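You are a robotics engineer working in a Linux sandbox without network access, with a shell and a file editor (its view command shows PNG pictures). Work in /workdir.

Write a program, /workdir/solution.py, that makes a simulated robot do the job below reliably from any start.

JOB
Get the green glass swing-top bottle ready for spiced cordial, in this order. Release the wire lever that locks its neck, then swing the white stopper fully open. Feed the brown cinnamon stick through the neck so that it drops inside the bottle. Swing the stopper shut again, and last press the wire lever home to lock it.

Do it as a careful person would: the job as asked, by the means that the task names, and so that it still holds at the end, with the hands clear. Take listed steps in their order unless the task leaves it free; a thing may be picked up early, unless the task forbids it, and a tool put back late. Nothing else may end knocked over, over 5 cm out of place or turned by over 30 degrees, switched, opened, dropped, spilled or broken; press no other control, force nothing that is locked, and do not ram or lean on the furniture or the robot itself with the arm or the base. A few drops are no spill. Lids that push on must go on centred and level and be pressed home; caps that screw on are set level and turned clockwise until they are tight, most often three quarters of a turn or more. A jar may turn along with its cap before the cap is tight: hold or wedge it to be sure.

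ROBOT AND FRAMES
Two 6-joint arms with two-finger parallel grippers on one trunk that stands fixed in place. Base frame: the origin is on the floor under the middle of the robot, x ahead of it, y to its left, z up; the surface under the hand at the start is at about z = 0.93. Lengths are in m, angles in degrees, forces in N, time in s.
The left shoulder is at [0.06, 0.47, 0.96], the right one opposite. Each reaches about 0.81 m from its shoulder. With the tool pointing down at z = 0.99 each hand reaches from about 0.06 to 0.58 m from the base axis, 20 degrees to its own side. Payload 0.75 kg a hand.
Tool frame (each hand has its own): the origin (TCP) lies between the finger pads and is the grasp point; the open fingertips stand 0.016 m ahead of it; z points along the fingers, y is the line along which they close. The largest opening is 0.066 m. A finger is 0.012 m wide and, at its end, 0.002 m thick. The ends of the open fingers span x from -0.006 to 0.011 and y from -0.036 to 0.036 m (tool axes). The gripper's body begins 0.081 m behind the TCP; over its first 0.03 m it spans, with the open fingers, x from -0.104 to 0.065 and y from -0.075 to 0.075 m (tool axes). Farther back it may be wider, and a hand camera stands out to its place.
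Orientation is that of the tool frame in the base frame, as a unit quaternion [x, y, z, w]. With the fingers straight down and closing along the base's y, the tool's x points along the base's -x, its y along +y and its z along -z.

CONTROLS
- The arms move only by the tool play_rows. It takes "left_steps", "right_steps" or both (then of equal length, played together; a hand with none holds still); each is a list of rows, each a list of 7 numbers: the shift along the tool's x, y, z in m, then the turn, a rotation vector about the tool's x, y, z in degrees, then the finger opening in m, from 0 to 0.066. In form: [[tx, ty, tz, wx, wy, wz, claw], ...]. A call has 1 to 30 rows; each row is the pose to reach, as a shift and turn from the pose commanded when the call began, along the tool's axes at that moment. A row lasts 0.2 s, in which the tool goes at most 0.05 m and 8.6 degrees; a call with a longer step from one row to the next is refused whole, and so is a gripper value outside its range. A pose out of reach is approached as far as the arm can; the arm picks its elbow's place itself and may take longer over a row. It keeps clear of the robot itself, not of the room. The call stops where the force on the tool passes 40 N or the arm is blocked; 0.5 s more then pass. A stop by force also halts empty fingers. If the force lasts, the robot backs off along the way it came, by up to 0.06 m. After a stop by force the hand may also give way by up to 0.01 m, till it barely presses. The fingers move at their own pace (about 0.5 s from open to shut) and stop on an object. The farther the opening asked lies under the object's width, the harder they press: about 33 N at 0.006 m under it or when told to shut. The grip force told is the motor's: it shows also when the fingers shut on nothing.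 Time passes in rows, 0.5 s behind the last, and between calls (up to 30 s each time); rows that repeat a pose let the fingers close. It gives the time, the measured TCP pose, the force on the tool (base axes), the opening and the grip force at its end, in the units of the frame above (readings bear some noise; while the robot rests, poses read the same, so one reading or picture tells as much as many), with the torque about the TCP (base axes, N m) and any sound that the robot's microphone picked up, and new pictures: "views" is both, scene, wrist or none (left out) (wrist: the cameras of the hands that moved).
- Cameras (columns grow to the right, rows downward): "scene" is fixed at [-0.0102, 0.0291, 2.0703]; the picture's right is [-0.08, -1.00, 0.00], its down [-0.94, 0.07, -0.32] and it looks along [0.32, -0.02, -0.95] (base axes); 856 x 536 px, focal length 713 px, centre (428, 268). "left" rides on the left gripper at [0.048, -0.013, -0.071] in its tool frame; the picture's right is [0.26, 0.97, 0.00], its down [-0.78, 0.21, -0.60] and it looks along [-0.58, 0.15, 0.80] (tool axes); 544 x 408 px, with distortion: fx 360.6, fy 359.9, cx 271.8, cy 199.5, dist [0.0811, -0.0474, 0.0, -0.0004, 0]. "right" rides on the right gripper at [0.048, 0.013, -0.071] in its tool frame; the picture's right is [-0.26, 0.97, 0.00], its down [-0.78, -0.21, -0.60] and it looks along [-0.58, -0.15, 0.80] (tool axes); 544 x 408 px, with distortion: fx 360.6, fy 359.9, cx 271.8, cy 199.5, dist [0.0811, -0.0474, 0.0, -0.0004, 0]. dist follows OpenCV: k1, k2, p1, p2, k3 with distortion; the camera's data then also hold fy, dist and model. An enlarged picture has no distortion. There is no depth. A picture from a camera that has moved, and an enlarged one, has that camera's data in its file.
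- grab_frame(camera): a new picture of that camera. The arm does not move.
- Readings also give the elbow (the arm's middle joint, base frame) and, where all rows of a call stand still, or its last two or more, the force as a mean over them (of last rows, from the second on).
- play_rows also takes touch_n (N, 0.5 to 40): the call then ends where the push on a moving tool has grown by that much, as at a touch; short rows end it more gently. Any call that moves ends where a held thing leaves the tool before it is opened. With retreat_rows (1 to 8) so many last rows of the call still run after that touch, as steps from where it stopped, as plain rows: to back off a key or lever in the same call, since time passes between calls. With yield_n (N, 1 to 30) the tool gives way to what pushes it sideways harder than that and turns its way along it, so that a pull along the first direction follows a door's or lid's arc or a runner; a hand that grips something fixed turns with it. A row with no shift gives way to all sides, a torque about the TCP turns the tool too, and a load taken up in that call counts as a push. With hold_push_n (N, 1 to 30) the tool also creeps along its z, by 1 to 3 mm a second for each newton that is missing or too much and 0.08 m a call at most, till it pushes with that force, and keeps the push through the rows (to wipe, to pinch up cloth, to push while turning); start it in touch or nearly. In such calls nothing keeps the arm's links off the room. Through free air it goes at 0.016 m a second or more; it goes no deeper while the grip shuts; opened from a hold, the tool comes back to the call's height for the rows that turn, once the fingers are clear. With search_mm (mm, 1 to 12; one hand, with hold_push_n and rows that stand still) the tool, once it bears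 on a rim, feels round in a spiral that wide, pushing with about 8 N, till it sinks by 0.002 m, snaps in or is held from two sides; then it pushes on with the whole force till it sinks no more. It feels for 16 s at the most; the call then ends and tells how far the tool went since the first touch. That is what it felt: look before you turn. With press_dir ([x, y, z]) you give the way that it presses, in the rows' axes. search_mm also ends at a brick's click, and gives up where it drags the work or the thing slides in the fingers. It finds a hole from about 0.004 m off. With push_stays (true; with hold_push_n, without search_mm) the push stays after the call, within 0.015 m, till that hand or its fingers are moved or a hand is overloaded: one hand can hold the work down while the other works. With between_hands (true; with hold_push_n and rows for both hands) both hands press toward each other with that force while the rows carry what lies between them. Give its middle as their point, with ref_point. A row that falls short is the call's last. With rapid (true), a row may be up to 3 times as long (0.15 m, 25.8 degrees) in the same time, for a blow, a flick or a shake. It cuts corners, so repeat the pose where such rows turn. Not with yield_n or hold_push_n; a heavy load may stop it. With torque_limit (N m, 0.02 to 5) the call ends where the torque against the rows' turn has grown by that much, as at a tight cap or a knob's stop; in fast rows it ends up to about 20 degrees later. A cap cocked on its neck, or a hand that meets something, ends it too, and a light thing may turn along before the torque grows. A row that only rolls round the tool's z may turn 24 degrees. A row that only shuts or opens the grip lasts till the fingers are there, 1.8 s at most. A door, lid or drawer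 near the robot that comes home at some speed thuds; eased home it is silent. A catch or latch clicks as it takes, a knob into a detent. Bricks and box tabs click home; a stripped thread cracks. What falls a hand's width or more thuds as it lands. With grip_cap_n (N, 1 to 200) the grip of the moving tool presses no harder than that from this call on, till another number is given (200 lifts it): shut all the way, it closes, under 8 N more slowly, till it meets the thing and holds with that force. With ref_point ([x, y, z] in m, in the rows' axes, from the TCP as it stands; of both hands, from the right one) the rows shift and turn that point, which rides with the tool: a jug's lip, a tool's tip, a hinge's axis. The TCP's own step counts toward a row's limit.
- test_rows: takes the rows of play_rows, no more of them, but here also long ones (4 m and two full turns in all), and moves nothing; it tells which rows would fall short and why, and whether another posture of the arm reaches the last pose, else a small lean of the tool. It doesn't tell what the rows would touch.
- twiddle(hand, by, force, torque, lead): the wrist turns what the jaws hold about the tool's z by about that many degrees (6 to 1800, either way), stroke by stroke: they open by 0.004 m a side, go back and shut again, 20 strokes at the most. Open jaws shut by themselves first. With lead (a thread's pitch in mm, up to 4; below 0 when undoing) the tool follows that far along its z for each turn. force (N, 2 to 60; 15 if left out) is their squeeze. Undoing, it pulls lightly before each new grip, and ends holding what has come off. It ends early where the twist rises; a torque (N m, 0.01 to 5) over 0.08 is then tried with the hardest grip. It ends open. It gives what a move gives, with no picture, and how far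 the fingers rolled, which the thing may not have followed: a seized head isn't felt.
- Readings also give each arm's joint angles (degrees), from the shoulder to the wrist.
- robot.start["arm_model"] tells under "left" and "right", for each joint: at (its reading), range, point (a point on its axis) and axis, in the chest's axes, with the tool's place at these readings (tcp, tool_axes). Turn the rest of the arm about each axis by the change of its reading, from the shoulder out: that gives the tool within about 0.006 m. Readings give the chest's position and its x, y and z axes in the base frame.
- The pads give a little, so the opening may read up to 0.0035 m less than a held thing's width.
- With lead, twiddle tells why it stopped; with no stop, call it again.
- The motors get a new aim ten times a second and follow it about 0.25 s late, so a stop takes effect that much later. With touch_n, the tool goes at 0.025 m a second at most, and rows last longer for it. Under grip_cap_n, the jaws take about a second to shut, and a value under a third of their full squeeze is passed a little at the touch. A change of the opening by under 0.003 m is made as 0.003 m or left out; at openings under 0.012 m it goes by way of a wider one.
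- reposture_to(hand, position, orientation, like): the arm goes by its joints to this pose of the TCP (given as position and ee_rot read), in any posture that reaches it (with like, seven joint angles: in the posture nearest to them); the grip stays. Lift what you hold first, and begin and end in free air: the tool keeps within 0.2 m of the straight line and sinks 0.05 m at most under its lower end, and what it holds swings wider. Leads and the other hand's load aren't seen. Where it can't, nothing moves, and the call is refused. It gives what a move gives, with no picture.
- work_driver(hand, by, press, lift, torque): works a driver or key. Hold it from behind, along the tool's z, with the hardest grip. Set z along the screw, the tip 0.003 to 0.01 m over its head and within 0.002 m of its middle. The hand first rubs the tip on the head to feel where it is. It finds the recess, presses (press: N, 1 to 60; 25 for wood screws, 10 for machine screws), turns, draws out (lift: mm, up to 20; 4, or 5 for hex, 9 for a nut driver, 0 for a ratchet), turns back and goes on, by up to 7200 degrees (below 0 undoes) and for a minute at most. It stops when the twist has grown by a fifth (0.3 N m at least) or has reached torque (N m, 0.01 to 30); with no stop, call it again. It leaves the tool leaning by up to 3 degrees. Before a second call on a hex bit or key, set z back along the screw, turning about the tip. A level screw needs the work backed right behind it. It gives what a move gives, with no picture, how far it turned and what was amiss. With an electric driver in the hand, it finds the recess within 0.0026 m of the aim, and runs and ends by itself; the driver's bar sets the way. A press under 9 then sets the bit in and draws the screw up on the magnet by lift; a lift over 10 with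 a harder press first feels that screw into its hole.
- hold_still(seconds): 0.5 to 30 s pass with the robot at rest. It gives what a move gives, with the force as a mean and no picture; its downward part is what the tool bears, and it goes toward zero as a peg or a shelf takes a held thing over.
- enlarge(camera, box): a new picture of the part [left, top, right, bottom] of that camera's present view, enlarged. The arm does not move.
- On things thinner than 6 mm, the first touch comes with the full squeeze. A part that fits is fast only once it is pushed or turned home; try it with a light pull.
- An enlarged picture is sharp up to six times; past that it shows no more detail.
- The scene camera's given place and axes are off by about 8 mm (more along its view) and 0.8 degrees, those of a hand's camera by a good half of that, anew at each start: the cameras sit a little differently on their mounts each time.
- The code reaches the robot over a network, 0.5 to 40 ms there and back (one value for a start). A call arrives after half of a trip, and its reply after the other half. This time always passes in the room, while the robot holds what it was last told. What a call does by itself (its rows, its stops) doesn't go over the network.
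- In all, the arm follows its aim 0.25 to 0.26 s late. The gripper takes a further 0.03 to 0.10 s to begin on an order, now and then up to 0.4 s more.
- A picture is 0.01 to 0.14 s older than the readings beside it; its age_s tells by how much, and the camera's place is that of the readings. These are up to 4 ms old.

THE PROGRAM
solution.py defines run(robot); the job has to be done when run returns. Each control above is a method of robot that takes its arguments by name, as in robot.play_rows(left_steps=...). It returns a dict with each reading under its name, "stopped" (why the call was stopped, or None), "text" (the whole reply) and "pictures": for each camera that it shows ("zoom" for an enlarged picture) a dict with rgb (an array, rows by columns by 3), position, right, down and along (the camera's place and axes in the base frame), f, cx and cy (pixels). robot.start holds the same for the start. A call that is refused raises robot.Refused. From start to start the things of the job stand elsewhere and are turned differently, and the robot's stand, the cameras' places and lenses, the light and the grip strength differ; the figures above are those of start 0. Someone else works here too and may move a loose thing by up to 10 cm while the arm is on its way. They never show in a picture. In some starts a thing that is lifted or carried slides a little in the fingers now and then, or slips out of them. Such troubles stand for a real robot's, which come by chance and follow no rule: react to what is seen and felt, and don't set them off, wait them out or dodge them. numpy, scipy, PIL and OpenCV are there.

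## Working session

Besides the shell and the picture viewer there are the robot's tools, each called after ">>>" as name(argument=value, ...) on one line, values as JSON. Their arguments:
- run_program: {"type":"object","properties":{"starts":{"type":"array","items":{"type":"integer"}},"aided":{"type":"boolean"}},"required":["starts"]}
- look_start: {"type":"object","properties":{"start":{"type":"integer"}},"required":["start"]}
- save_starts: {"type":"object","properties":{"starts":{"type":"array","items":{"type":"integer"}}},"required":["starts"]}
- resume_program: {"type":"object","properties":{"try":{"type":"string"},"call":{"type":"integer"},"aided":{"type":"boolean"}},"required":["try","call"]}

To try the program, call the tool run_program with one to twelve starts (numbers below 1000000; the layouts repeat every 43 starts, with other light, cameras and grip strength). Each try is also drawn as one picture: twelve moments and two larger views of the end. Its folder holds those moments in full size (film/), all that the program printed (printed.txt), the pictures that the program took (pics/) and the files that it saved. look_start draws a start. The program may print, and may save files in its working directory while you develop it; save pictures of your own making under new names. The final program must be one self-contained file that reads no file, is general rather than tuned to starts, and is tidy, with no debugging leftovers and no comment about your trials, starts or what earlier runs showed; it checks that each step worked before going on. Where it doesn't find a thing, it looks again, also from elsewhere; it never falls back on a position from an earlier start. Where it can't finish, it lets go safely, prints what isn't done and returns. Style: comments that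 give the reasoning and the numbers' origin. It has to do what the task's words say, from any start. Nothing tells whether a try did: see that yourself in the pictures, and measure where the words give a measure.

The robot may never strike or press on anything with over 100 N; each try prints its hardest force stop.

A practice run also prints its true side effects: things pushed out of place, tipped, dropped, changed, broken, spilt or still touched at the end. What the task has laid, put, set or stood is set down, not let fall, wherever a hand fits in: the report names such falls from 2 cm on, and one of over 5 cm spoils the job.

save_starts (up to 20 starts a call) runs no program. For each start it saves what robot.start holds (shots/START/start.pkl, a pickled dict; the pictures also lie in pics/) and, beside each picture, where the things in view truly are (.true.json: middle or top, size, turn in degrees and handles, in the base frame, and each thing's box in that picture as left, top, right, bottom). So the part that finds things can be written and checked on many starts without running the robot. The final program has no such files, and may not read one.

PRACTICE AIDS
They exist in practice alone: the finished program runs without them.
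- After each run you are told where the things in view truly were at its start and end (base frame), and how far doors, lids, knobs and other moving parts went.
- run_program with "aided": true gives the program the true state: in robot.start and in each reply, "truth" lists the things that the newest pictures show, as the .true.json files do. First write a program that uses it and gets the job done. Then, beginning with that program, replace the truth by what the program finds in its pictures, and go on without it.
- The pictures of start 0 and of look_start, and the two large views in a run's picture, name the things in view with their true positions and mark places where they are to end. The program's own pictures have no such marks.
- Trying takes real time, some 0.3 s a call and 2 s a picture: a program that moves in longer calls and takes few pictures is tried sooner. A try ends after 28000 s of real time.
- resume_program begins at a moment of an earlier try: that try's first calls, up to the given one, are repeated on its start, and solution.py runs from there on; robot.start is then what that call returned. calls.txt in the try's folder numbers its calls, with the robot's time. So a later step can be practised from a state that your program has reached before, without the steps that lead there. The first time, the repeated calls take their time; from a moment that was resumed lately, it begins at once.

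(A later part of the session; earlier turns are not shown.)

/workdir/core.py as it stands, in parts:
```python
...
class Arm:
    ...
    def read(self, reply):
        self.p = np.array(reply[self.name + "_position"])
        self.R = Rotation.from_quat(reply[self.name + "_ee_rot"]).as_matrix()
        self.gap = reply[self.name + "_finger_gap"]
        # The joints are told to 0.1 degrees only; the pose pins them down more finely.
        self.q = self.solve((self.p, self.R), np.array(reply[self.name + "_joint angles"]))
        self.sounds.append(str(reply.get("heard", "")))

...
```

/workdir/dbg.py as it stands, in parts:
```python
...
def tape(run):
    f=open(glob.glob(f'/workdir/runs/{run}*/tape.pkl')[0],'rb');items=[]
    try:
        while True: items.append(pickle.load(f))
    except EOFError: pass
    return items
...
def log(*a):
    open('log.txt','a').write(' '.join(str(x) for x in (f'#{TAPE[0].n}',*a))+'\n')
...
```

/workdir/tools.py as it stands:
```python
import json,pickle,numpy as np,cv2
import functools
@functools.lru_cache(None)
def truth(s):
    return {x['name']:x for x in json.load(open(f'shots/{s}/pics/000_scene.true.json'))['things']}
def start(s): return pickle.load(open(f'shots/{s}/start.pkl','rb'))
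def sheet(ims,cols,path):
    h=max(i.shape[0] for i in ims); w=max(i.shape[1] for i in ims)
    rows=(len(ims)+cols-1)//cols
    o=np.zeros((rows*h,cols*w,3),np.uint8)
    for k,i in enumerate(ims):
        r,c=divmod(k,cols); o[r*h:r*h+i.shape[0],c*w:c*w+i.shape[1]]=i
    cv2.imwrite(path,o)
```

```bash
cd /workdir; cut -c1-190 runs/024_start32/log.txt | grep -v "^#[0-9]* [a-z_]*$" | head -50; head -50 runs/024_start32/moves.txt | cut -c1-190
```

```text
#2 v1 d [-4 -2  4] [406 -68 938] tilt [ 4.4 -1.9] psi 32 =0.72 |  [402 -78 934] y33 t0
#4 v2 d [1 0 4] [ 461   36 1141] tilt [-1.1 -0.3] psi 59 L1 S-0 =0.56 |  L-0 S-0 [ 458   27 1032] y60 t0
#9 v3 d [15 11  2] [ 476   47 1138] tilt [3.7 2.5] psi 66 L0 S0 =0.58 |  L-0 S-0 [ 458   27 1032] y60 t0
#9 bring left  [0.38  0.1   1.136]
#9 stroke left 8.635 [0.38  0.1   1.136] -99.959
#9 take_hold left 8.635
#11 v4 d [ 0 -1  1] [ 474   44 1142] tilt [-0.2  0. ] psi 66 L0 S0 =0.58 |  L-0 S-0 [ 458   27 1032] y60 t0
#13 v5 d [-1  0 -1] [ 473   44 1140] tilt [ 0.3 -0.1] psi 65 L-1 S0 =0.57 |  L-0 S-0 [ 458   27 1032] y60 t0
#15 v6 d [-1  0 -1] [ 471   44 1140] tilt [-0.1  0.2] psi 65 L-0 S0 =0.55 |  L-0 S-0 [ 458   27 1032] y60 t0
#17 v7 d [-6 -3 -9] [ 465   41 1131] tilt [-0.   0.5] psi 62 L0 S-0 =0.54 |  L-0 S-0 [ 458   27 1032] y60 t0
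#20 v8 d [-1 -1  0] [ 464   40 1131] tilt [0.3 0. ] psi 63 L0 S-0 =0.48 |  L-0 S-0 [ 458   27 1032] y60 t0
#22 v9 d [-1 -1  0] [ 464   39 1131] tilt [-0.6  0.2] psi 62 L0 S0 =0.44 |  L-0 S-0 [ 458   27 1032] y60 t0
#33 STOP stopped in row 4 (left hand): the force on the tool passed its limit at 40 N (the readings are from after the stop); the commanded pose is now the measured one 
#33 TROUBLE stroke the left arm was stopped: stopped in row 4 (left hand): the force on the tool passed its limit at 40 N (the readings are from after the stop); the commanded pose is now th
#33 TROUBLE bring the left arm was stopped: stopped in row 4 (left hand): the force on the tool passed its limit at 40 N (the readings are from after the stop); the commanded pose is now the
#33 TROUBLE release_lever the left arm was stopped: stopped in row 4 (left hand): the force on the tool passed its limit at 40 N (the readings are from after the stop); the commanded pose is
#42 v10 d [ 40 -40 -22] [ 504   -1 1109] tilt [-0.2 -0.8] psi -15 L-0 S1 =0.09 |  L-0 S0 [357 132 962] y-80 t91
#43 v11 d [3 1 3] [ 506    0 1112] tilt [ 0.5 -0.5] psi -14 L0 S-0 =0.07 |  L-0 S0 [357 132 962] y-80 t91
#44 v12 d [ 1 17 -2] [ 639  351 1135] tilt [1.5 1.2] psi 71 L-1 S-1 =0.10 |  L-0 S0 [357 132 962] y-80 t91
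#45 v13 d [19 -6 10] [ 729  316 1146] tilt [ 0.8 -2.2] psi 78 L2 S1 =0.10 |  L-0 S0 [357 132 962] y-80 t91
#46 v14 d [5 2 3] [ 329  102 1140] tilt [-1. -2.] psi -107 L0 S-0 =0.14 |  L-0 S0 [357 132 962] y-80 t91
#47 v15 d [ 2 -3 -4] [ 648 -453 1133] tilt [1.5 1.3] psi -120 L-1 S-0 =0.16 |  L-0 S0 [357 132 962] y-80 t91
#48 v16 d [ 3 14 -2] [ 293 -476 1135] tilt [-2.2  0.7] psi 61 L-0 S-0 =0.11 |  L-0 S0 [357 132 962] y-80 t91
#49 v17 d [ 10 -15   1] [ 306  207 1138] tilt [ 2.2 -2.2] psi 70 L0 S-0 =0.15 |  L-0 S0 [357 132 962] y-80 t91
#50 v18 d [  8 -50  44] [ 528  -30 1181] tilt [-3.1  1.2] psi 170 L0 S-1 =0.14 |  L-0 S0 [357 132 962] y-80 t91
#51 v19 d [ 3  0 -1] [ 530  -30 1179] tilt [-0.6  1.7] psi 170 L-0 S-1 =0.10 |  L-0 S0 [357 132 962] y-80 t91
#52 v20 d [  9 -78 -65] [ 389  -58 1072] tilt [ 0.2 -0.5] psi 61 L-1 S0 =0.12 |  L-0 S0 [357 132 962] y-80 t91
#53 v21 d [-8  8  0] [ 382  -51 1072] tilt [-2.9  2.6] psi 63 L1 S-1 =0.11 |  L-0 S0 [357 132 962] y-80 t91
#54 v22 d [46 14 84] [ 566  174 1220] tilt [-0.4 -4.2] psi -4 L0 S0 =0.13 |  L-0 S0 [357 132 962] y-80 t91
#55 v23 d [ 1  0 -2] [ 567  174 1218] tilt [-1.6  0.1] psi -81 L0 S0 =0.08 |  L-0 S0 [357 132 962] y-80 t91
#56 v24 d [-53  62 -97] [ 327  222 1040] tilt [-1.7 -3. ] psi 75 L1 S-1 =0.21 |  L-0 S0 [357 132 962] y-80 t91
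#57 v25 d [ 0  0 -1] [ 327  222 1038] tilt [-1.2 -2.7] psi 73 L1 S-1 =0.19 |  L-0 S0 [357 132 962] y-80 t91
#58 v26 d [ -4  65 -48] [ 516  -55 1089] tilt [-1.9  0.6] psi -47 L-0 S0 =0.14 |  L-0 S0 [357 132 962] y-80 t91
#59 v27 d [ 1 -1 -2] [ 517  -55 1086] tilt [-1.7  0.1] psi -49 L-0 S-0 =0.09 |  L-0 S0 [357 132 962] y-80 t91
#60 v28 d [-29  87  56] [ 351  -33 1192] tilt [1.1 0.6] psi -2 L-0 S0 =0.12 |  L-0 S0 [357 132 962] y-80 t91
#61 v29 d [0 0 0] [ 350  -33 1192] tilt [0.5 0.2] psi -4 L-1 S-0 =0.12 |  L-0 S0 [357 132 962] y-80 t91
#62 v30 d [ 81 -59  -3] [ 741  -39 1133] tilt [1.4 3.5] psi -167 L-0 S0 =0.14 |  L-0 S0 [357 132 962] y-80 t91
#63 v31 d [-2 -2  2] [ 739  -41 1135] tilt [0.5 1.6] psi -171 L0 S0 =0.09 |  L-0 S0 [357 132 962] y-80 t91
#64 v32 d [ 26  95 -78] [ 686  255 1058] tilt [-1.2 -1.3] psi -62 L1 S1 =0.15 |  L-0 S0 [357 132 962] y-80 t91
#65 v33 d [ 4  1 -2] [ 690  256 1057] tilt [ 2.1 -2.6] psi -70 L1 S0 =0.12 |  L-0 S0 [357 132 962] y-80 t91
#66 v34 d [106   4 -41] [ 766 -116 1096] tilt [-0.7 -0.3] psi -14 L-0 S1 =0.16 |  L-0 S0 [357 132 962] y-80 t91
#67 v35 d [0 1 2] [ 766 -115 1097] tilt [0.8 0.4] psi -16 L0 S-0 =0.12 |  L-0 S0 [357 132 962] y-80 t91
#70 v36 d [-10  17 -20] [ 455   56 1111] tilt [1.2 1.6] psi 66 L-1 S-1 =0.19 |  L-0 S0 [357 132 962] y-80 t91
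#71 v37 d [-10 -12   4] [ 445   44 1115] tilt [0.6 3.6] psi 64 L-0 S-1 =0.18 |  L-0 S0 [357 132 962] y-80 t91
#72 v38 d [-17   5  20] [ 381 -281 1157] tilt [-1.4 -2.4] psi -103 L0 S0 =0.13 |  L-0 S0 [357 132 962] y-80 t91
#73 v39 d [ 6 -4  6] [ 504  108 1142] tilt [ 1.8 -0.1] psi 62 L-0 S-1 =0.14 |  L-0 S0 [357 132 962] y-80 t91
#74 v40 d [ -5 -20  -2] [ 259 -164 1134] tilt [-1.4 -0.8] psi 134 L0 S0 =0.11 |  L-0 S0 [357 132 962] y-80 t91
#75 v41 d [22 11 10] [ 414 -115 1147] tilt [-0.2  1.6] psi -24 L0 S1 =0.17 |  L-0 S0 [357 132 962] y-80 t91
#76 v42 d [ 7  4 -6] [ 269 -204 1130] tilt [ 1.1 -0.2] psi -118 L-0 S-0 =0.20 |  L-0 S0 [357 132 962] y-80 t91
#77 v43 d [16 25 15] [ 400  -19 1152] tilt [5.  0.7] psi 59 L0 S-2 =0.17 |  L-0 S0 [357 132 962] y-80 t91
#5 l p=[0.2945 0.3842 1.0524] e=[-0.7 -0.2  2.2] gap=0.0661 q=[ 20. -21.   0. 113.  -0.  88.   0.] sag=[ 0.1  0.2 -0.  -0.  -0.1 -0.1  0.1] {'step': 0.04, 'swing': 8.0}
#7 l p=[0.3511 0.1576 1.1017] e=[ 1.1  1.4 -4.7] gap=0.0661 q=[ 47. -16.  -0. 138.  -0. -31.  -0.] sag=[-0.2  0.6  0.   0.3 -0.1  0.2 -0. ] {'step': 0.04, 'swing': 8.0}
#8 l p=[0.3503 0.1558 1.1043] e=[ 0.3 -0.4 -2. ] gap=0.0661 q=[ 47. -16.   0. 138.  -1. -32.   1.] sag=[-0.3  0.8  0.   0.3 -0.6  0.4  0.5] {}
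#10 l p=[0.3846 0.1405 1.1043] e=[-0.9 -1.2 -0.1] gap=0.0661 q=[ 44.  -9.   0. 132.  -8. -32.  11.] sag=[-0.3  0.9  0.   0.4 -0.8 -0.3  0.6] {'step': 0.01}
#12 l p=[0.4079 0.1154 1.096 ] e=[-0.8  0.3 -1.6] gap=0.0661 q=[ 45.  -3.  -0. 126.  -5. -32.   8.] sag=[-0.   0.9  0.   0.6 -0.  -0.2 -0.1] {'step': 0.01}
#14 l p=[0.4224 0.0985 1.0927] e=[ 0.2 -0.  -0. ] gap=0.0661 q=[ 45.   2.   0. 121.  -5. -32.   9.] sag=[-0.1  0.9  0.   0.6 -0.2 -0.3  0.4] {'step': 0.01}
#16 l p=[0.3988 0.0326 1.0911] e=[ 1.  -0.  -0.8] gap=0.0661 q=[ 73.  29.   0.  77.  92. -80. -72.] sag=[-0.2  0.8  0.   0.7  0.2  0.1  0.4] {'step': 0.012, 'swing': 6}
#18 l p=[0.4215 0.033  1.0751] e=[-2.1 -1.1 -1.4] gap=0.0661 q=[ 71.  32.  -0.  76.  91. -78. -70.] sag=[0.  0.7 0.  0.8 0.5 0.2 0.2] {'step': 0.01}
#19 l p=[0.423  0.0333 1.0758] e=[-0.6 -0.8 -0.7] gap=0.0661 q=[ 70.  32.  -0.  76.  91. -78. -70.] sag=[0.1 0.9 0.  0.6 0.5 0.1 0.2] {'step': 0.01}
#21 l p=[0.4611 0.0391 1.0692] e=[ 0.9 -0.1  0.2] gap=0.0661 q=[ 66.  34.  -0.  73.  89. -74. -70.] sag=[ 0.1  1.1  0.   0.4  0.2 -0.1  0.2] {'step': 0.01}
#24 l p=[0.4619 0.0366 1.073 ] e=[  1.7  -1.8 -13.4] gap=0.0532 q=[ 66.  34.  -0.  72.  91. -74. -73.] sag=[-0.   1.9  0.   0.3  0.9  0.  -0.1] {'step': 0.005}
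#25 l p=[0.4602 0.0367 1.0742] e=[ -0.   -1.7 -12.2] gap=0.0532 q=[ 66.  34.  -0.  72.  90. -74. -73.] sag=[0.  2.7 0.  0.7 0.8 0.1 0. ] {'step': 0.005}
#26 l p=[0.4596 0.0393 1.0933] e=[-0.6  0.9  6.9] gap=0.0464 q=[ 66.  33.   0.  72.  90. -74. -73.] sag=[ 0.1  2.3  0.   0.5  0.7 -0.   0. ] {'step': 0.005}
#27 l p=[0.4603 0.0387 1.0929] e=[0.1 0.3 6.5] gap=0.0464 q=[ 66.  33.   0.  72.  89. -74. -72.] sag=[0.  1.9 0.  0.5 0.2 0.  0.2] {'step': 0.005}
#28 l p=[0.3814 0.1062 1.1028] e=[ 1.3  2.2 16.4] gap=0.0372 q=[ 27.   9.   0. 113. -71. -70.  53.] sag=[-0.1  1.1  0.   0.1  0.7  0.3 -0.6] {}
#29 l p=[0.3816 0.1075 1.1022] e=[ 1.5  3.5 15.8] gap=0.0372 q=[ 27.  10.  -0. 113. -71. -71.  52.] sag=[-0.5  0.3  0.  -0.2  1.3  0.2 -1.4] {}
#30 l p=[0.382  0.1078 1.102 ] e=[ 1.9  3.8 15.6] gap=0.0372 q=[ 27.  10.   0. 113. -71. -71.  52.] sag=[-0.8 -0.5  0.  -0.4  2.   0.  -2.2] {}
#31 l p=[0.382  0.1077 1.1019] e=[ 1.9  3.7 15.5] gap=0.0376 q=[ 27.  10.   0. 113. -71. -71.  53.] sag=[-1.2 -1.3  0.  -0.7  2.7 -0.2 -3. ] {}
#32 l p=[0.3821 0.1076 1.1017] e=[ 2.   3.6 15.3] gap=0.0376 q=[ 27.  10.  -0. 113. -71. -71.  53.] sag=[-1.5 -2.1  0.  -1.   3.4 -0.3 -3.8] {}
#33 l p=[0.3802 0.1078 1.1006] e=[ 0. -0.  0.] gap=0.0384 q=[ 27.  10.  -0. 113. -71. -72.  53.] sag=[-1.5 -2.1  0.  -1.   3.4 -0.3 -3.8] {'step': 0.004, 'free': False}
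#34 l p=[0.3793 0.1083 1.1007] e=[-0.9  0.5 10.1] gap=0.038 q=[ 27.  10.  -0. 113. -71. -72.  52.] sag=[-1.5 -2.1  0.  -1.   3.4 -0.3 -3.8] {'step': 0.004, 'free': False}
#37 l p=[0.3789 0.1102 1.1084] e=[-0.5  1.3 -1.1] gap=0.0657 q=[ 27.   9.  -0. 113. -71. -71.  53.] sag=[-1.6 -2.5  0.  -0.6  3.2  0.1 -4. ] {'step': 0.012}
#38 l p=[0.3899 0.2217 1.2578] e=[-5.2 10.3  7.7] gap=0.0657 q=[ 19. -23.  -0. 115. -82. -40.  82.] sag=[-2.2 -3.3  0.   0.2  4.   0.5 -4.8] {'step': 0.04, 'swing': 8.0}
#40 l p=[0.3001 0.4701 1.1548] e=[-0.1  0.3 -3.5] gap=0.0657 q=[  0. -19.  -0.  91.  -0. 109.  -0.] sag=[ 0.   0.5  0.   0.6 -0.1 -0.4 -0.2] {'step': 0.04, 'swing': 8.0}
#68 r p=[ 0.2937 -0.2332  1.1825] e=[-4.2 -1.4  0.2] gap=0.0661 q=[ 46. -20.  -0.  91.  -1.  81.   0.] sag=[ 0.6  0.2 -0.   0.2 -0.5  0.4  0.2] {'step': 0.04, 'swing': 8.0}
#92 r p=[ 0.3859 -0.3811  1.1833] e=[0.7 1.5 1. ] gap=0.0661 q=[ 15. -19.  -0.  90.   0.  80.   0.] sag=[ 0.7  0.4 -0.  -0.1 -0.4  0.5  0.1] {'step': 0.04, 'swing': 8.0}
#100 r p=[ 0.2999 -0.4722  1.1588] e=[-0.3 -2.2  0.7] gap=0.0661 q=[ -1. -20.  -0.  91.   0. 109.  -0.] sag=[ 0.2  0.3 -0.  -0.1 -0.3  0.4 -0.2] {'step': 0.04, 'swing': 8.0}
#101 l p=[0.299  0.235  1.1856] e=[0.4 2.9 3. ] gap=0.0657 q=[ 44. -20.  -0.  90.   0.  80.   0.] sag=[-0.5  0.4  0.   0.3  0.3 -0.  -0.1] {'step': 0.04, 'swing': 8.0}
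#124 l p=[0.3866 0.3814 1.1784] e=[ 1.  -1.8 -4.2] gap=0.0657 q=[ 15. -19.  -0.  91.  -0.  80.  -0.] sag=[-0.3  0.8  0.   0.4  0.3  0.1 -0.4] {'step': 0.04, 'swing': 8.0}
#132 l p=[0.3007 0.4704 1.1616] e=[0.5 0.6 3.3] gap=0.0657 q=[  0. -19.  -0.  90.  -1. 109.   0.] sag=[-0.1  0.8 -0.  -0.1 -0.1  0.2 -0.1] {'step': 0.04, 'swing': 8.0}
#160 r p=[ 0.2987 -0.2321  1.1766] e=[ 0.8 -0.3 -5.7] gap=0.0661 q=[ 45. -19.  -0.  92.  -0.  80.   1.] sag=[ 0.3  0.4 -0.   0.4 -0.6  0.3  0. ] {'step': 0.04, 'swing': 8.0}
#184 r p=[ 0.3833 -0.3809  1.1847] e=[-1.9  1.7  2.4] gap=0.0661 q=[ 15. -20.  -0.  91.   0.  80.  -0.] sag=[ 0.4  0.2 -0.   0.3 -0.3  0.4 -0.1] {'step': 0.04, 'swing': 8.0}
#192 r p=[ 0.3021 -0.4692  1.1587] e=[1.9 0.8 0.6] gap=0.0661 q=[  0. -19.   0.  91.   0. 109.   1.] sag=[ 0.6  0.4 -0.   0.  -0.4  0.3  0.2] {'step': 0.04, 'swing': 8.0}
#193 l p=[0.2974 0.2326 1.1784] e=[-1.2  0.5 -4.2] gap=0.0657 q=[ 45. -19.  -0.  92.   0.  80.  -0.] sag=[-0.3  0.7 -0.   0.5  0.2  0.1 -0.2] {'step': 0.04, 'swing': 8.0}
#217 l p=[0.3865 0.3812 1.1817] e=[ 0.9 -2.  -0.9] gap=0.0657 q=[ 15. -19.   0.  91.  -0.  80.   0.] sag=[ 0.1  0.9 -0.   0.4 -0.   0.1  0.1] {'step': 0.04, 'swing': 8.0}
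#225 l p=[0.3003 0.4694 1.1602] e=[ 0.1 -0.4  1.9] gap=0.0657 q=[  0. -20.  -0.  91.   0. 109.  -0.] sag=[ 0.   0.7 -0.   0.3  0.2 -0.1 -0. ] {'step': 0.04, 'swing': 8.0}
#253 r p=[ 0.2966 -0.2332  1.1819] e=[-1.3 -1.4 -0.4] gap=0.0661 q=[ 45. -20.  -0.  91.  -0.  80.   0.] sag=[ 0.8  0.1 -0.   0.4 -0.8  0.3  0.4] {'step': 0.04, 'swing': 8.0}
#277 r p=[ 0.3877 -0.3826  1.1821] e=[ 2.5  0.  -0.2] gap=0.0661 q=[ 15. -19.   0.  90.   1.  80.  -0.] sag=[ 0.5  0.6 -0.  -0.1 -0.3  0.4 -0.1] {'step': 0.04, 'swing': 8.0}
#285 r p=[ 0.2992 -0.4687  1.1593] e=[-1.   1.3  1.2] gap=0.0661 q=[  0. -20.   0.  91.   0. 109.   1.] sag=[ 0.8  0.4  0.  -0.1 -0.4  0.5  0.4] {'step': 0.04, 'swing': 8.0}
#286 l p=[0.2993 0.2347 1.1786] e=[ 0.7  2.6 -4. ] gap=0.0657 q=[ 45. -19.  -0.  91.  -0.  81.   0.] sag=[-0.2  0.8 -0.   0.6  0.   0.4  0.2] {'step': 0.04, 'swing': 8.0}
#310 l p=[0.3858 0.3822 1.186 ] e=[ 0.2 -1.   3.4] gap=0.0657 q=[ 15. -20.  -0.  91.   0.  80.  -0.] sag=[-0.2  0.7 -0.   0.3  0.2  0.1 -0.2] {'step': 0.04, 'swing': 8.0}
#318 l p=[0.3005 0.4685 1.1582] e=[ 0.3 -1.3 -0.1] gap=0.0657 q=[  1. -19.  -0.  91.  -0. 109.   1.] sag=[ 0.2  0.6 -0.   0.4  0.   0.   0.4] {'step': 0.04, 'swing': 8.0}
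#346 r p=[ 0.2992 -0.2324  1.1785] e=[ 1.3 -0.6 -3.8] gap=0.0661 q=[ 45. -19.   0.  91.  -0.  80.  -0.] sag=[ 0.7  0.6  0.   0.2 -0.5  0.4  0.2] {'step': 0.04, 'swing': 8.0}
#370 r p=[ 0.3857 -0.3823  1.1853] e=[0.5 0.3 3. ] gap=0.0661 q=[ 15. -20.   0.  91.   0.  80.   0.] sag=[ 0.6  0.4 -0.   0.  -0.3  0.2  0.1] {'step': 0.04, 'swing': 8.0}
#377 r p=[ 0.3007 -0.4711  1.1595] e=[ 0.5 -1.1  1.4] gap=0.0661 q=[ -0. -19.   0.  90.   0. 109.   0.] sag=[ 0.4  0.6  0.  -0.3 -0.3  0.4 -0. ] {'step': 0.04, 'swing': 8.0}
#378 l p=[0.2995 0.233  1.1783] e=[ 0.9  0.9 -4.3] gap=0.0657 q=[ 45. -19.   0.  91.   0.  80.  -0.] sag=[-0.1  0.9 -0.   0.6  0.2  0.3 -0. ] {'step': 0.04, 'swing': 8.0}
#402 l p=[0.3867 0.3842 1.1853] e=[1.1 1.  2.7] gap=0.0657 q=[ 15. -19.   0.  90.  -0.  80.  -0.] sag=[-0.3  0.9 -0.   0.3  0.2  0.2 -0.3] {'step': 0.04, 'swing': 8.0}
#410 l p=[0.2998 0.4705 1.1597] e=[-0.4  0.7  1.4] gap=0.0657 q=[  0. -20.   0.  91.  -0. 109.   0.] sag=[-0.2  0.7  0.   0.3 -0.1  0.1 -0.1] {'step': 0.04, 'swing': 8.0}
#438 r p=[ 0.2956 -0.2329  1.1816] e=[-2.3 -1.1 -0.7] gap=0.0661 q=[ 45. -20.  -0.  91.  -0.  80.   1.] sag=[ 0.7  0.2 -0.   0.1 -0.7  0.4  0.6] {'step': 0.04, 'swing': 8.0}
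#462 r p=[ 0.3874 -0.3821  1.1811] e=[ 2.2  0.5 -1.2] gap=0.0661 q=[ 14. -19.   0.  91.   1.  80.  -1.] sag=[ 0.3  0.6 -0.  -0.1 -0.   0.3 -0. ] {'step': 0.04, 'swing': 8.0}
```

View /workdir/runs/024_start32/film.png

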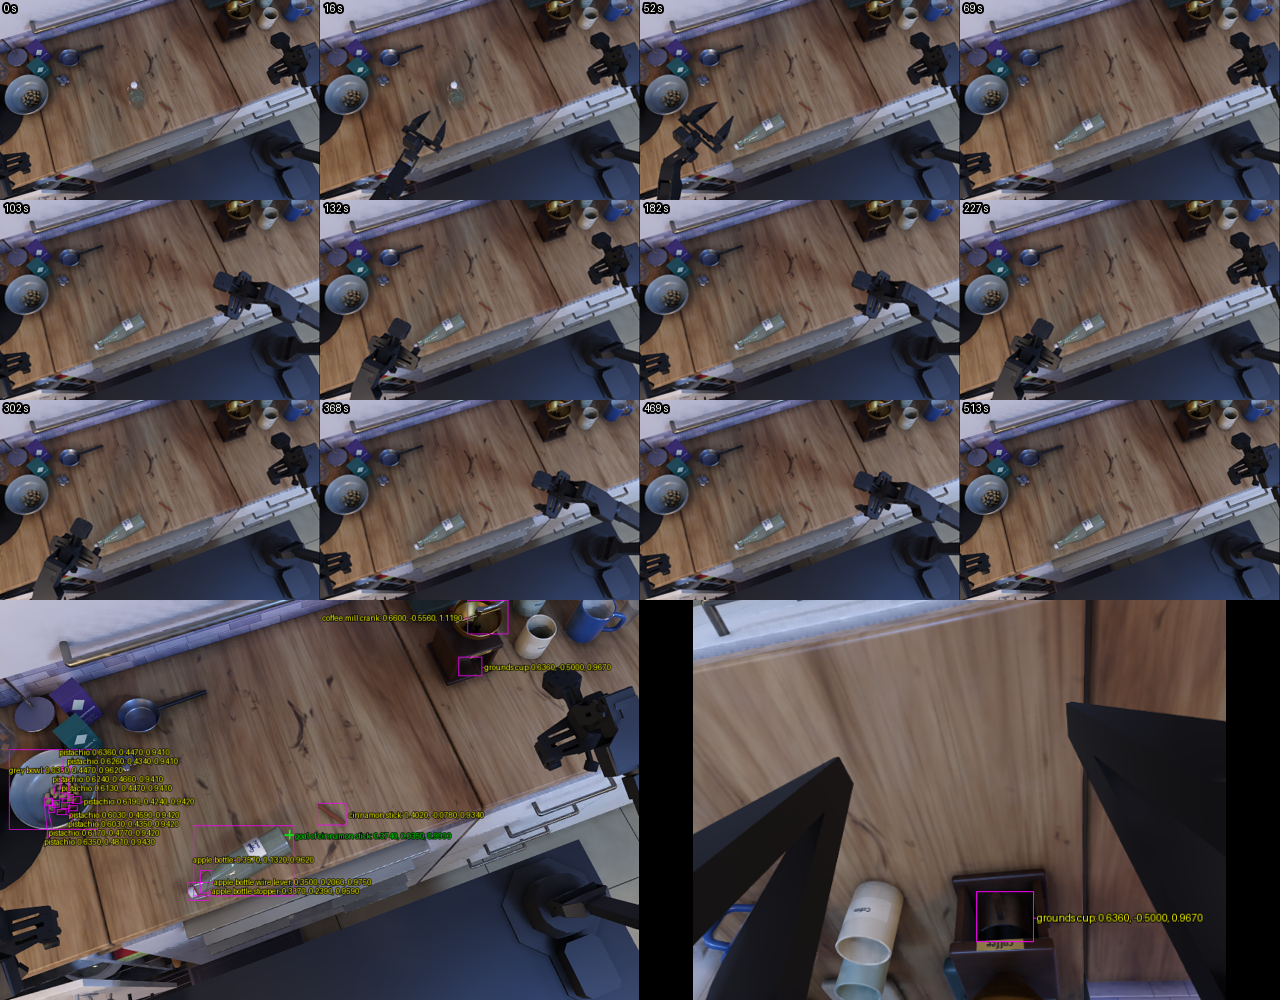

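```bash
cd /workdir && cat > t14.py <<'EOF'
from dbg import *
import re
for run in sorted(glob.glob('runs/%s_start*'%sys.argv[1])):
    it=tape(run[5:]);L=open(run+'/log.txt').read().split('\n')
    M={int(l.split()[0][1:]):l for l in open(run+'/moves.txt')}
    hold=False;o=''
    for n,(name,r) in enumerate(it[1:],1):
        g=r.get('left_finger_gap')
        if g is None or name!='play_rows': continue
        if g<0.06:
            if not hold: z0=r['left_position'][2];o='#%d g%.1f F%.0f:'%(n,g*1e3,r['left_finger_force']);hold=True;cnt=0
            elif n in M and M[n].split()[1]=='l':
                o+=' %.0f/%.0f'%((r['left_position'][2]-z0)*1e3,g*1e3)+('!' if r['stopped'] else '')+('(%s)'%r['heard'] if r.get('heard') else '');cnt+=1
        elif hold:
            hold=False
            if cnt or r['stopped']: print(run[-7:],o,'STOP' if r['stopped'] else '')
EOF
python t14.py 024
```

```text
_start1 #23 g53.3 F33: 8/53 18/53 9/53 5/53 4/53 4/53 4/53 
_start1 #41 g54.6 F33: 13/55 17/55 6/55 4/55 4/55 4/55 
start16 #23 g53.3 F33: 8/53 18/53 23/53 18/53 9/53 5/53 4/53 4/53 
start16 #41 g54.6 F33: 2/55 13/55 15/55 17/55 15/55 6/55 4/55 4/55 4/55 
start16 #216 g55.5 F32: 5/55 14/55 17/55 19/56 16/56 7/56 3/56 -3/56 -3/56 -3/55 
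start16 #239 g54.9 F34: 9/55 15/55 17/55 25/55 21/55 10/55 6/55 0/55 -3/55 -3/55 -3/55 
start18 #25 g55.9 F31: 1/56 8/56 15/56 20/56 26/56 22/56 19/56 10/56 6/56 0/56 -1/56 -1/56 
start18 #47 g55.9 F31: 2/56 13/56 18/56 19/56 19/56 13/56 8/56 4/56 1/56 1/56 
start18 #220 g55.9 F31: 6/56 15/56 19/56 20/56 17/56 9/56 4/56 3/56 3/56 
start19 #21 g51.5 F33: 1/52 7/52 17/52 28/52 26/52 22/52 19/52 9/52 4/52 -1/52 -7/52 -8/52 -8/52 
start19 #48 g52.5 F33: 2/52 7/52 18/52 20/52 18/52 16/52 8/52 3/52 -2/52 -7/52 -8/52 -8/52 
start19 #211 g55.4 F33: 6/55 14/55 17/55 22/55 17/55 17/55 12/55 12/55 
start19 #231 g52.5 F32: 0/52 7/52 17/52 19/52 17/52 10/52 10/52 
start22 #25 g52.3 F24: 5/52 16/52 16/52 16/52 8/52 4/52 -2/52 -6/52 -6/52 -6/52 
start22 #53 g54.2 F24: 6/54 16/54 17/55 16/55 8/55 2/55 -3/55 -6/55 -6/54 -6/54 
start22 #231 g53.9 F24: 10/54 17/54 18/50 19/50 12/50 12/50 
start22 #249 g52.8 F24: 1/52 11/52 15/52 21/52 21/52 16/52 10/52 6/52 6/52 
start26 #23 g52.1 F34: 1/52 7/52 16/52 28/52 25/52 21/52 11/52 5/52 0/52 -3/52 -3/52 
start26 #45 g55.4 F34: 6/55 23/41! 22/41 
start26 #75 g55.9 F33: 5/56 14/56 17/56 19/56 17/56 16/56 10/56 5/56 -0/56 -4/56 -4/56 -4/56 
start26 #291 g55.6 F34: 8/56 15/56 20/56 16/56 10/56 5/56 5/56 5/56 
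start26 #315 g53.7 F32: 3/54 15/54 19/54 22/54 19/54 10/54 5/54 4/54 4/54 
start31 #22 g55.5 F33: 6/54 9/54 14/54 19/54 22/54 16/54 12/54 11/54 
start31 #205 g54.0 F33: 5/54 9/54 14/54 17/54 28/34! 28/34 
start31 #244 g53.6 F33: 6/54 8/54 13/54 16/54 25/54 22/54 15/54 8/54 2/54 -2/54 -7/54 -10/54 -10/54 -10/54 
start32 #23 g53.2 F30: 4/53 5/53 24/46 23/46 33/37 33/37 33/37 32/38 32/38 31/38! 31/38 
start37 #29 g56.3 F21: 4/56 8/56 18/56 26/55 22/55 18/55 10/55 5/55 1/55 -5/55 -9/55 -9/55 -9/55 
start37 #57 g55.4 F21: 2/54 7/52 16/51 26/51 22/51 20/51 8/51 4/51 -1/51 -5/51 -5/51 -5/51 
start37 #83 g53.5 F21: 1/53 4/52 14/52 21/52 18/52 18/52 
start37 #291 g54.5 F20: 2/54 5/53 13/53 18/53 23/40! 23/40 
start37 #326 g53.6 F20: 2/54 11/54 17/54 26/54 20/54 13/54 10/54 10/54 
start37 #348 g55.0 F21: 4/54 11/54 20/54 24/52 20/48 20/48 20/48 
start38 #25 g52.6 F33: 4/53 15/53 19/53 24/53 20/53 20/53 10/53 8/53 8/53 
start38 #46 g53.3 F33: 3/53 12/53 14/53 17/54 13/54 15/54 9/54 8/54 7/54 
start38 #221 g54.4 F33: 2/54 10/54 16/54 20/55 17/55 6/55 2/55 -3/54 -7/54 -7/54 -7/54 
start38 #243 g51.5 F33: 2/52 11/52 17/52 25/52 19/52 10/52 4/52 -0/52 -5/52 -8/52 -8/52 
_start4 #25 g57.0 F20: 3/57 11/57 19/57 23/57 23/57 19/57 -6/57 -7/57 -7/57 
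_start4 #52 g56.2 F20: 1/56 1/56 1/56 1/56(click) 1/56 1/56 1/56 1/56 1/56 1/56 
start42 #25 g57.0 F20: 3/57 11/57 19/57 23/57 19/57 9/57 5/57 -0/57 -6/57 -7/57 -7/57 
start42 #208 g56.8 F20: 7/56 12/56 17/56 22/56 19/56 10/56 9/56 9/56 
```

```bash
cd /workdir && for s in 26 31 37; do echo == $s; grep -n -A6 "^#[0-9]* STOP" runs/024_start$s/log.txt | grep -v TROUBLE | cut -c1-170 | head -8; n=$(grep -m1 "^#[0-9]* STOP" runs/024_start$s/log.txt | sed 's/#\([0-9]*\).*/\1/'); grep -A9 -B1 "^#$n " runs/024_start$s/moves.txt | cut -c1-170 | head -9; done
```

```text
== 26
23:#47 STOP stopped in row 4 (left hand): the held thing left the tool; the commanded pose is now the measured one 
27-#47 release_bottle
28-#50 clear_right
29-#50 release_bottle
#46 l p=[0.3885 0.0907 1.0813] e=[  1.1  -1.  -11.5] gap=0.0554 q=[ 70.  13.   0. 108.  79. -67. -60.] sag=[-0.   1.8  0.   0.6  0.9  0.2 -0.2] {'step': 0.005}
#47 l p=[0.3866 0.0917 1.0981] e=[-0. -0.  0.] gap=0.0408 q=[ 70.  11.  -0. 107.  77. -67. -60.] sag=[-0.   1.8  0.   0.6  0.9  0.2 -0.2] {'step': 0.005}
#48 l p=[0.3865 0.0919 1.098 ] e=[-0.1  0.2  9.9] gap=0.0408 q=[ 70.  12.   0. 108.  76. -68. -58.] sag=[-0.   1.8  0.   0.6  0.9  0.2 -0.2] {'step': 0.004, 'free': False
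#51 l p=[0.2837 0.1012 1.095 ] e=[ 1.7 -1.5 -9.1] gap=0.0659 q=[ 86.   6.   0. 115.  85. -81. -60.] sag=[-0.2  2.3  0.   0.7  1.4  0.9 -0.2] {'step': 0.012}
#52 l p=[0.3884 0.2034 1.2442] e=[-6.4 -8.2 -6. ] gap=0.0659 q=[ 22. -21.  -0. 113. -91. -39.  88.] sag=[0.6 2.2 0.  0.5 0.6 1.4 0.6] {'step': 0.04, 'swing': 8.0}
#54 l p=[0.3    0.4704 1.1545] e=[-0.5  0.2 -3.1] gap=0.0659 q=[ -0. -19.   0.  91.  -0. 109.  -0.] sag=[-0.   0.6  0.   0.5 -0.  -0.3  0.1] {'step': 0.04, 'swing': 8.0}
#58 l p=[0.2947 0.3837 1.0522] e=[-0.5 -0.8  1.9] gap=0.0659 q=[ 20. -21.   0. 112.   0.  88.   0.] sag=[0.  0.6 0.  0.2 0.1 0.1 0.1] {'step': 0.04, 'swing': 8.0}
#60 l p=[0.2708 0.2278 1.1062] e=[-0.5  1.3 -0.3] gap=0.0659 q=[ 49. -42.  -0. 155.  -1. -23.   1.] sag=[-0.3  0.2  0.   0.2 -0.8  0.2  0.8] {'step': 0.04, 'swing': 8.0}
#61 l p=[0.2716 0.2262 1.1037] e=[ 0.3 -0.4 -2.6] gap=0.0659 q=[ 49. -41.  -0. 155.  -0. -23.  -0.] sag=[-0.3  0.4  0.   0.3 -0.8  0.2  0.7] {}
== 31
84:#210 STOP stopped in row 3 (left hand): the held thing left the tool; the commanded pose is now the measured one 
88-#210 release_bottle
89-#213 clear_right
90-#213 release_bottle
#209 l p=[0.3947 0.0165 1.0993] e=[0.4 0.8 0.2] gap=0.0538 q=[ 74.  33.  -0.  74.  86. -83. -73.] sag=[-0.1  2.8  0.   0.4  1.1  0.  -0.2] {'step': 0.005}
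#210 l p=[0.3898 0.0145 1.11  ] e=[-0. -0. -0.] gap=0.0344 q=[ 74.  26.  -0.  85.  81. -73. -67.] sag=[-0.1  2.8  0.   0.4  1.1  0.  -0.2] {}
#211 l p=[0.3894 0.0153 1.11  ] e=[-0.4  0.8 10. ] gap=0.0342 q=[ 74.  26.   0.  85.  80. -73. -66.] sag=[-0.1  2.8  0.   0.4  1.1  0.  -0.2] {'step': 0.004, 'free': Fals
#214 l p=[0.2893 0.0183 1.1167] e=[ 0.8 -2.  -0.2] gap=0.0659 q=[ 86.  21.  -0.  91.  85. -85. -67.] sag=[-0.1  3.   0.  -0.1  1.3  0.2 -0.7] {'step': 0.012}
#215 l p=[0.3843 0.2083 1.2494] e=[-10.5  -3.2  -0.3] gap=0.0659 q=[ 22. -22.   0. 113. -91. -38.  89.] sag=[0.7 2.2 0.  0.3 0.5 1.  0.1] {'step': 0.04, 'swing': 8.0}
#217 l p=[0.2986 0.4704 1.1551] e=[-1.7  0.1 -3. ] gap=0.0659 q=[  0. -19.  -0.  92.  -0. 109.  -0.] sag=[ 0.1  0.3  0.   0.7 -0.2 -0.3 -0. ] {'step': 0.04, 'swing': 8.0}
#221 l p=[0.2955 0.3844 1.0505] e=[ 0.5 -0.2  0.6] gap=0.0659 q=[ 20. -20.  -0. 112.   0.  88.   0.] sag=[ 0.   0.6  0.   0.4 -0.1  0.   0.2] {'step': 0.04, 'swing': 8.0}
#223 l p=[0.3034 0.1636 1.1023] e=[ 0.  0. -4.] gap=0.0659 q=[ 52. -24.  -0. 145.   0. -30.  -0.] sag=[ 0.   0.7  0.   0.3  0.  -0.  -0.2] {'step': 0.04, 'swing': 8.0}
#224 l p=[0.303  0.1642 1.1051] e=[-0.4  0.7 -1.2] gap=0.0659 q=[ 52. -24.   0. 144.   1. -30.  -0.] sag=[ 0.1  0.5  0.   0.3  0.5  0.4 -0.4] {}
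== 37
109:#296 STOP stopped in row 3 (left hand): the held thing left the tool; the commanded pose is now the measured one 
113-#296 release_bottle
114-#299 clear_right
115-#299 release_bottle
#295 l p=[0.468  0.0201 1.0888] e=[0.3 0.2 1.4] gap=0.0532 q=[ 32.  27.   0.  85. -77. -56.  65.] sag=[ 0.1  2.8  0.   0.7 -0.5  0.5 -0.1] {'step': 0.005}
#296 l p=[0.4671 0.0202 1.0939] e=[ 0. -0. -0.] gap=0.0405 q=[ 36.  21.  -0.  92. -65. -45.  54.] sag=[ 0.1  2.8  0.   0.7 -0.5  0.5 -0.1] {}
#297 l p=[0.4673 0.0215 1.094 ] e=[ 0.2  1.3 10.1] gap=0.0405 q=[ 36.  22.   0.  93. -63. -46.  53.] sag=[ 0.1  2.8  0.   0.7 -0.5  0.5 -0.1] {'step': 0.004, 'free': Fals
#300 l p=[0.44   0.122  1.1017] e=[-0.4 -0.3  1.9] gap=0.0659 q=[ 25.   8.  -0. 111. -67. -56.  52.] sag=[ 0.2  2.4  0.   0.7 -0.8  1.2  0.2] {'step': 0.012}
#301 l p=[0.3894 0.2078 1.2541] e=[-5.5 -3.8  4.3] gap=0.0659 q=[ 21. -21.  -0. 112. -88. -40.  87.] sag=[ 0.9  2.   0.   0.3 -1.6  1.3  0.6] {'step': 0.04, 'swing': 8.0}
#303 l p=[0.3001 0.4695 1.1545] e=[ 0.  -0.8 -3.4] gap=0.0659 q=[  0. -19.   0.  91.   0. 109.  -0.] sag=[ 0.1  0.7  0.   0.4  0.1 -0.1 -0.1] {'step': 0.04, 'swing': 8.0}
#307 l p=[0.2959 0.3854 1.0528] e=[0.8 0.9 2.8] gap=0.0659 q=[ 20. -21.   0. 112.  -0.  88.   0.] sag=[-0.   0.7  0.   0.  -0.   0.2  0. ] {'step': 0.04, 'swing': 8.0}
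#309 l p=[0.3908 0.1404 1.1014] e=[ 0.5 -0.1 -5. ] gap=0.0659 q=[ 45.  -9.   0. 131.   0. -32.  -0.] sag=[ 0.   0.8 -0.   0.3  0.3 -0.1 -0.2] {'step': 0.04, 'swing': 8.0}
#310 l p=[0.3907 0.1407 1.103 ] e=[ 0.4  0.2 -3.3] gap=0.0659 q=[ 45.  -9.   0. 131.  -0. -32.  -0.] sag=[ 0.   1.  -0.   0.4  0.3  0.  -0.3] {}
```

```bash
cd /workdir && for s in 1 37 18 42; do echo == $s; cut -c1-150 runs/024_start$s/log.txt | awk '/feed_stick/{f=1} f' | grep -v "^#[0-9]* [a-z_]*$" | awk '/held/{c++} c<1' | head -22; done
```

```text
== 1
#94 v22 d [ 0 -4 -7] [ 566 -124  927] tilt [ 1.6 -0.9] psi 72 =0.63 |  [ 587 -150  934] y-108 t0
#99 v23 d [ 24 -20 -11] [ 589 -143  923] tilt [-3.3 -0.1] psi -104 =0.60 |  [ 587 -150  934] y-108 t0
#101 v24 d [ -6 -10  10] [ 584 -153  933] tilt [5.  2.4] psi -105 =0.65 |  [ 587 -150  934] y-108 t0
#117 v25 d [ 0 -3 -8] [ 486 -175  926] tilt [ 0.8 -0.5] psi 70 =0.63 |  [ 507 -202  934] y-110 t0
#121 v26 d [ 25 -28  -3] [ 511 -203  931] tilt [-3.8 -1.6] psi -105 =0.62 |  [ 507 -202  934] y-110 t0
#124 v27 d [-4  0  3] [ 507 -203  934] tilt [-0.2  2. ] psi -107 =0.59 |  [ 507 -202  934] y-110 t0
#131 TROUBLE pick_stick the stick is not in the fingers
#131 TROUBLE feed_stick the stick is not in the fingers
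#135 swing_stopper 130.0
#142 v28 d [ 1 -1  1] [ 389    0 1136] tilt [-3.8  2.9] psi -34 L61 S130 =0.58 |  L59 S130 [ 397   -6 1032] y-34 t0
#145 v29 d [1 1 0] [ 388    1 1136] tilt [-0.   0.1] psi -33 L60 S130 =0.56 |  L59 S130 [ 397   -6 1033] y-34 t0
#148 v30 d [0 0 0] [ 389    1 1136] tilt [-0.   0.1] psi -34 L61 S130 =0.54 |  L59 S130 [ 397   -6 1033] y-34 t0
#155 v31 d [ 0 -3 -8] [ 486 -175  926] tilt [ 0.9 -1. ] psi 70 =0.64 |  [ 507 -202  934] y-110 t0
#160 v32 d [ 25 -28  -3] [ 511 -203  931] tilt [-2.3 -1.6] psi -105 =0.62 |  [ 507 -202  934] y-110 t0
#163 v33 d [-3  0  2] [ 507 -203  933] tilt [0.1 1.3] psi -106 =0.59 |  [ 507 -202  934] y-110 t0
#177 v34 d [ -6  -6 -13] [ 383   -5 1122] tilt [-2.6  0.9] psi -33 L60 S130 =0.47 |  L59 S130 [ 396   -6 1033] y-34 t0
#179 v35 d [2 3 3] [ 386   -2 1130] tilt [-1.6 -0.2] psi -33 L60 S130 =0.47 |  L59 S130 [ 396   -6 1033] y-34 t0
#182 v36 d [1 0 0] [ 388   -2 1130] tilt [0.1 0.4] psi -33 L60 S129 =0.45 |  L59 S130 [ 396   -6 1033] y-34 t0
#183 v37 d [ 0 -2  1] [ 402  -46 1141] tilt [  1.7 -57.3] psi -85 =0.85 |  [ 409  -52 1146] y-90 t90
== 37
#141 v30 d [-2 -1  5] [ 642 -277  939] tilt [ 5.9 -3.2] psi 30 =0.68 |  [ 637 -277  934] y31 t0
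#147 v31 d [-11  -3  11] [ 632 -281  945] tilt [ 2.9 -0.5] psi -150 =0.70 |  [ 637 -277  934] y31 t0
#150 v32 d [-6  0 20] [ 626 -281  966] tilt [ 4.1 -5.3] psi -157 =0.09 |  [ 641 -215  934] y27 t0
#150 TROUBLE reach_stick the stick was not seen where it should be
#150 TROUBLE pick_stick the stick was not seen where it should be
#150 TROUBLE feed_stick the stick was not seen where it should be
#154 v33 d [ 1 -2 -1] [ 647 -216  933] tilt [ 4.7 -3.5] psi 27 =0.64 |  [ 641 -215  934] y27 t0
#160 v34 d [-12  -1  11] [ 635 -217  945] tilt [ 3.2 -4.2] psi -154 =0.67 |  [ 641 -215  934] y27 t0
#164 v35 d [ 1  2 -3] [ 636 -215  942] tilt [ 3.5 -3.7] psi -155 =0.69 |  [ 641 -215  934] y27 t0
#180 v36 d [ 0 -1  3] [ 558 -253  937] tilt [ 6.5 -5.6] psi 25 =0.71 |  [ 552 -252  934] y26 t0
#184 v37 d [-8  1 10] [ 551 -252  944] tilt [ 4.8 -0.6] psi -155 =0.65 |  [ 552 -252  934] y26 t0
#186 v38 d [-1  1 -2] [ 550 -251  942] tilt [ 5. -1.] psi -156 =0.68 |  [ 552 -252  934] y26 t0
#199 v39 d [15 -6 -9] [ 489   22 1128] tilt [1.1 1.7] psi -33 L59 S130 =0.49 |  L59 S130 [ 487   21 1033] y-31 t1
#203 v40 d [-1  5  2] [ 486   25 1135] tilt [-1.  -0.6] psi -33 L59 S130 =0.48 |  L59 S130 [ 487   21 1033] y-31 t1
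#206 v41 d [-1 -1 -1] [ 486   25 1133] tilt [-0.7  0.6] psi -32 L59 S129 =0.42 |  L59 S130 [ 487   21 1033] y-31 t1
#207 v42 d [0 0 4] [ 503  -19 1140] tilt [  2.3 -57. ] psi 98 =0.80 |  [ 503  -23 1143] y93 t95
== 18
#111 v25 d [ 2 -1 -7] [480 -93 927] tilt [ 0.2 -1.5] psi 51 =0.66 |  [ 481 -104  934] y51 t0
#115 v26 d [  2 -16   3] [ 481 -107  937] tilt [-0.9  4.6] psi -130 =0.63 |  [ 481 -104  934] y51 t0
#117 v27 d [-11 -14   3] [ 469 -121  940] tilt [-0.4  4.1] psi -132 =0.19 |  [ 440 -157  934] y51 t0
#117 TROUBLE reach_stick the stick was not seen where it should be
#117 TROUBLE pick_stick the stick was not seen where it should be
#117 TROUBLE feed_stick the stick was not seen where it should be
#122 v28 d [ 0  0 -6] [ 426 -160  928] tilt [-0.1 -2.8] psi 51 =0.67 |  [ 427 -172  934] y51 t0
#127 v29 d [  4 -17   1] [ 429 -175  935] tilt [1.2 0.2] psi -130 =0.64 |  [ 427 -172  934] y51 t0
#130 v30 d [-2  0  4] [ 427 -175  939] tilt [5.  3.2] psi -129 =0.62 |  [ 427 -172  934] y51 t0
#142 v31 d [-2  1 -4] [ 408   86 1132] tilt [1.4 1.5] psi -37 L59 S130 =0.43 |  L60 S130 [ 416   81 1033] y-39 t1
#145 v32 d [ 3 -4 -3] [ 410   81 1133] tilt [ 0. -0.] psi -38 L60 S129 =0.41 |  L60 S130 [ 416   81 1033] y-39 t1
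#147 v33 d [0 1 1] [ 411   83 1134] tilt [-1.4 -1.2] psi -38 L60 S130 =0.43 |  L60 S130 [ 416   81 1033] y-39 t1
#148 v34 d [0 1 3] [ 423   36 1141] tilt [ -2.6 -57.1] psi 103 =0.85 |  [ 428   31 1143] y86 t93
== 42
#95 v23 d [-2 -3  0] [ 386 -141  934] tilt [ 2.2 -2.4] psi 57 =0.67 |  [ 382 -156  934] y-123 t0
#99 v24 d [ -3 -16   3] [ 383 -157  937] tilt [1.9 2.4] psi -123 =0.62 |  [ 382 -156  934] y-123 t0
#101 v25 d [-10   9   6] [ 373 -148  943] tilt [4.2 1. ] psi -129 =0.11 |  [ 322 -148  934] y-123 t0
#101 TROUBLE reach_stick the stick was not seen where it should be
#101 TROUBLE pick_stick the stick was not seen where it should be
#101 TROUBLE feed_stick the stick was not seen where it should be
#106 v26 d [-1 -2 -1] [ 327 -132  933] tilt [ 3.4 -3.4] psi 56 =0.69 |  [ 322 -148  934] y-123 t0
#110 v27 d [ -3 -16   3] [ 324 -148  937] tilt [2.6 0.6] psi -124 =0.66 |  [ 322 -148  934] y-123 t0
#113 v28 d [-2  0  2] [ 323 -149  938] tilt [5.4 2.2] psi -124 =0.66 |  [ 322 -148  934] y-123 t0
#125 v29 d [ 4  2 -8] [ 420   64 1128] tilt [0.1 1.1] psi -32 L60 S130 =0.46 |  L59 S130 [ 423   60 1033] y-32 t0
#127 v30 d [0 0 1] [ 420   63 1132] tilt [-0.6  0.4] psi -32 L59 S129 =0.44 |  L59 S130 [ 423   60 1033] y-32 t0
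#130 v31 d [ 1 -3 -2] [ 421   60 1132] tilt [0.5 0.4] psi -32 L60 S129 =0.44 |  L59 S130 [ 423   60 1033] y-32 t0
#131 v32 d [0 0 3] [ 437   20 1139] tilt [  3.2 -57. ] psi 86 =0.84 |  [ 439   16 1142] y-87 t94
```

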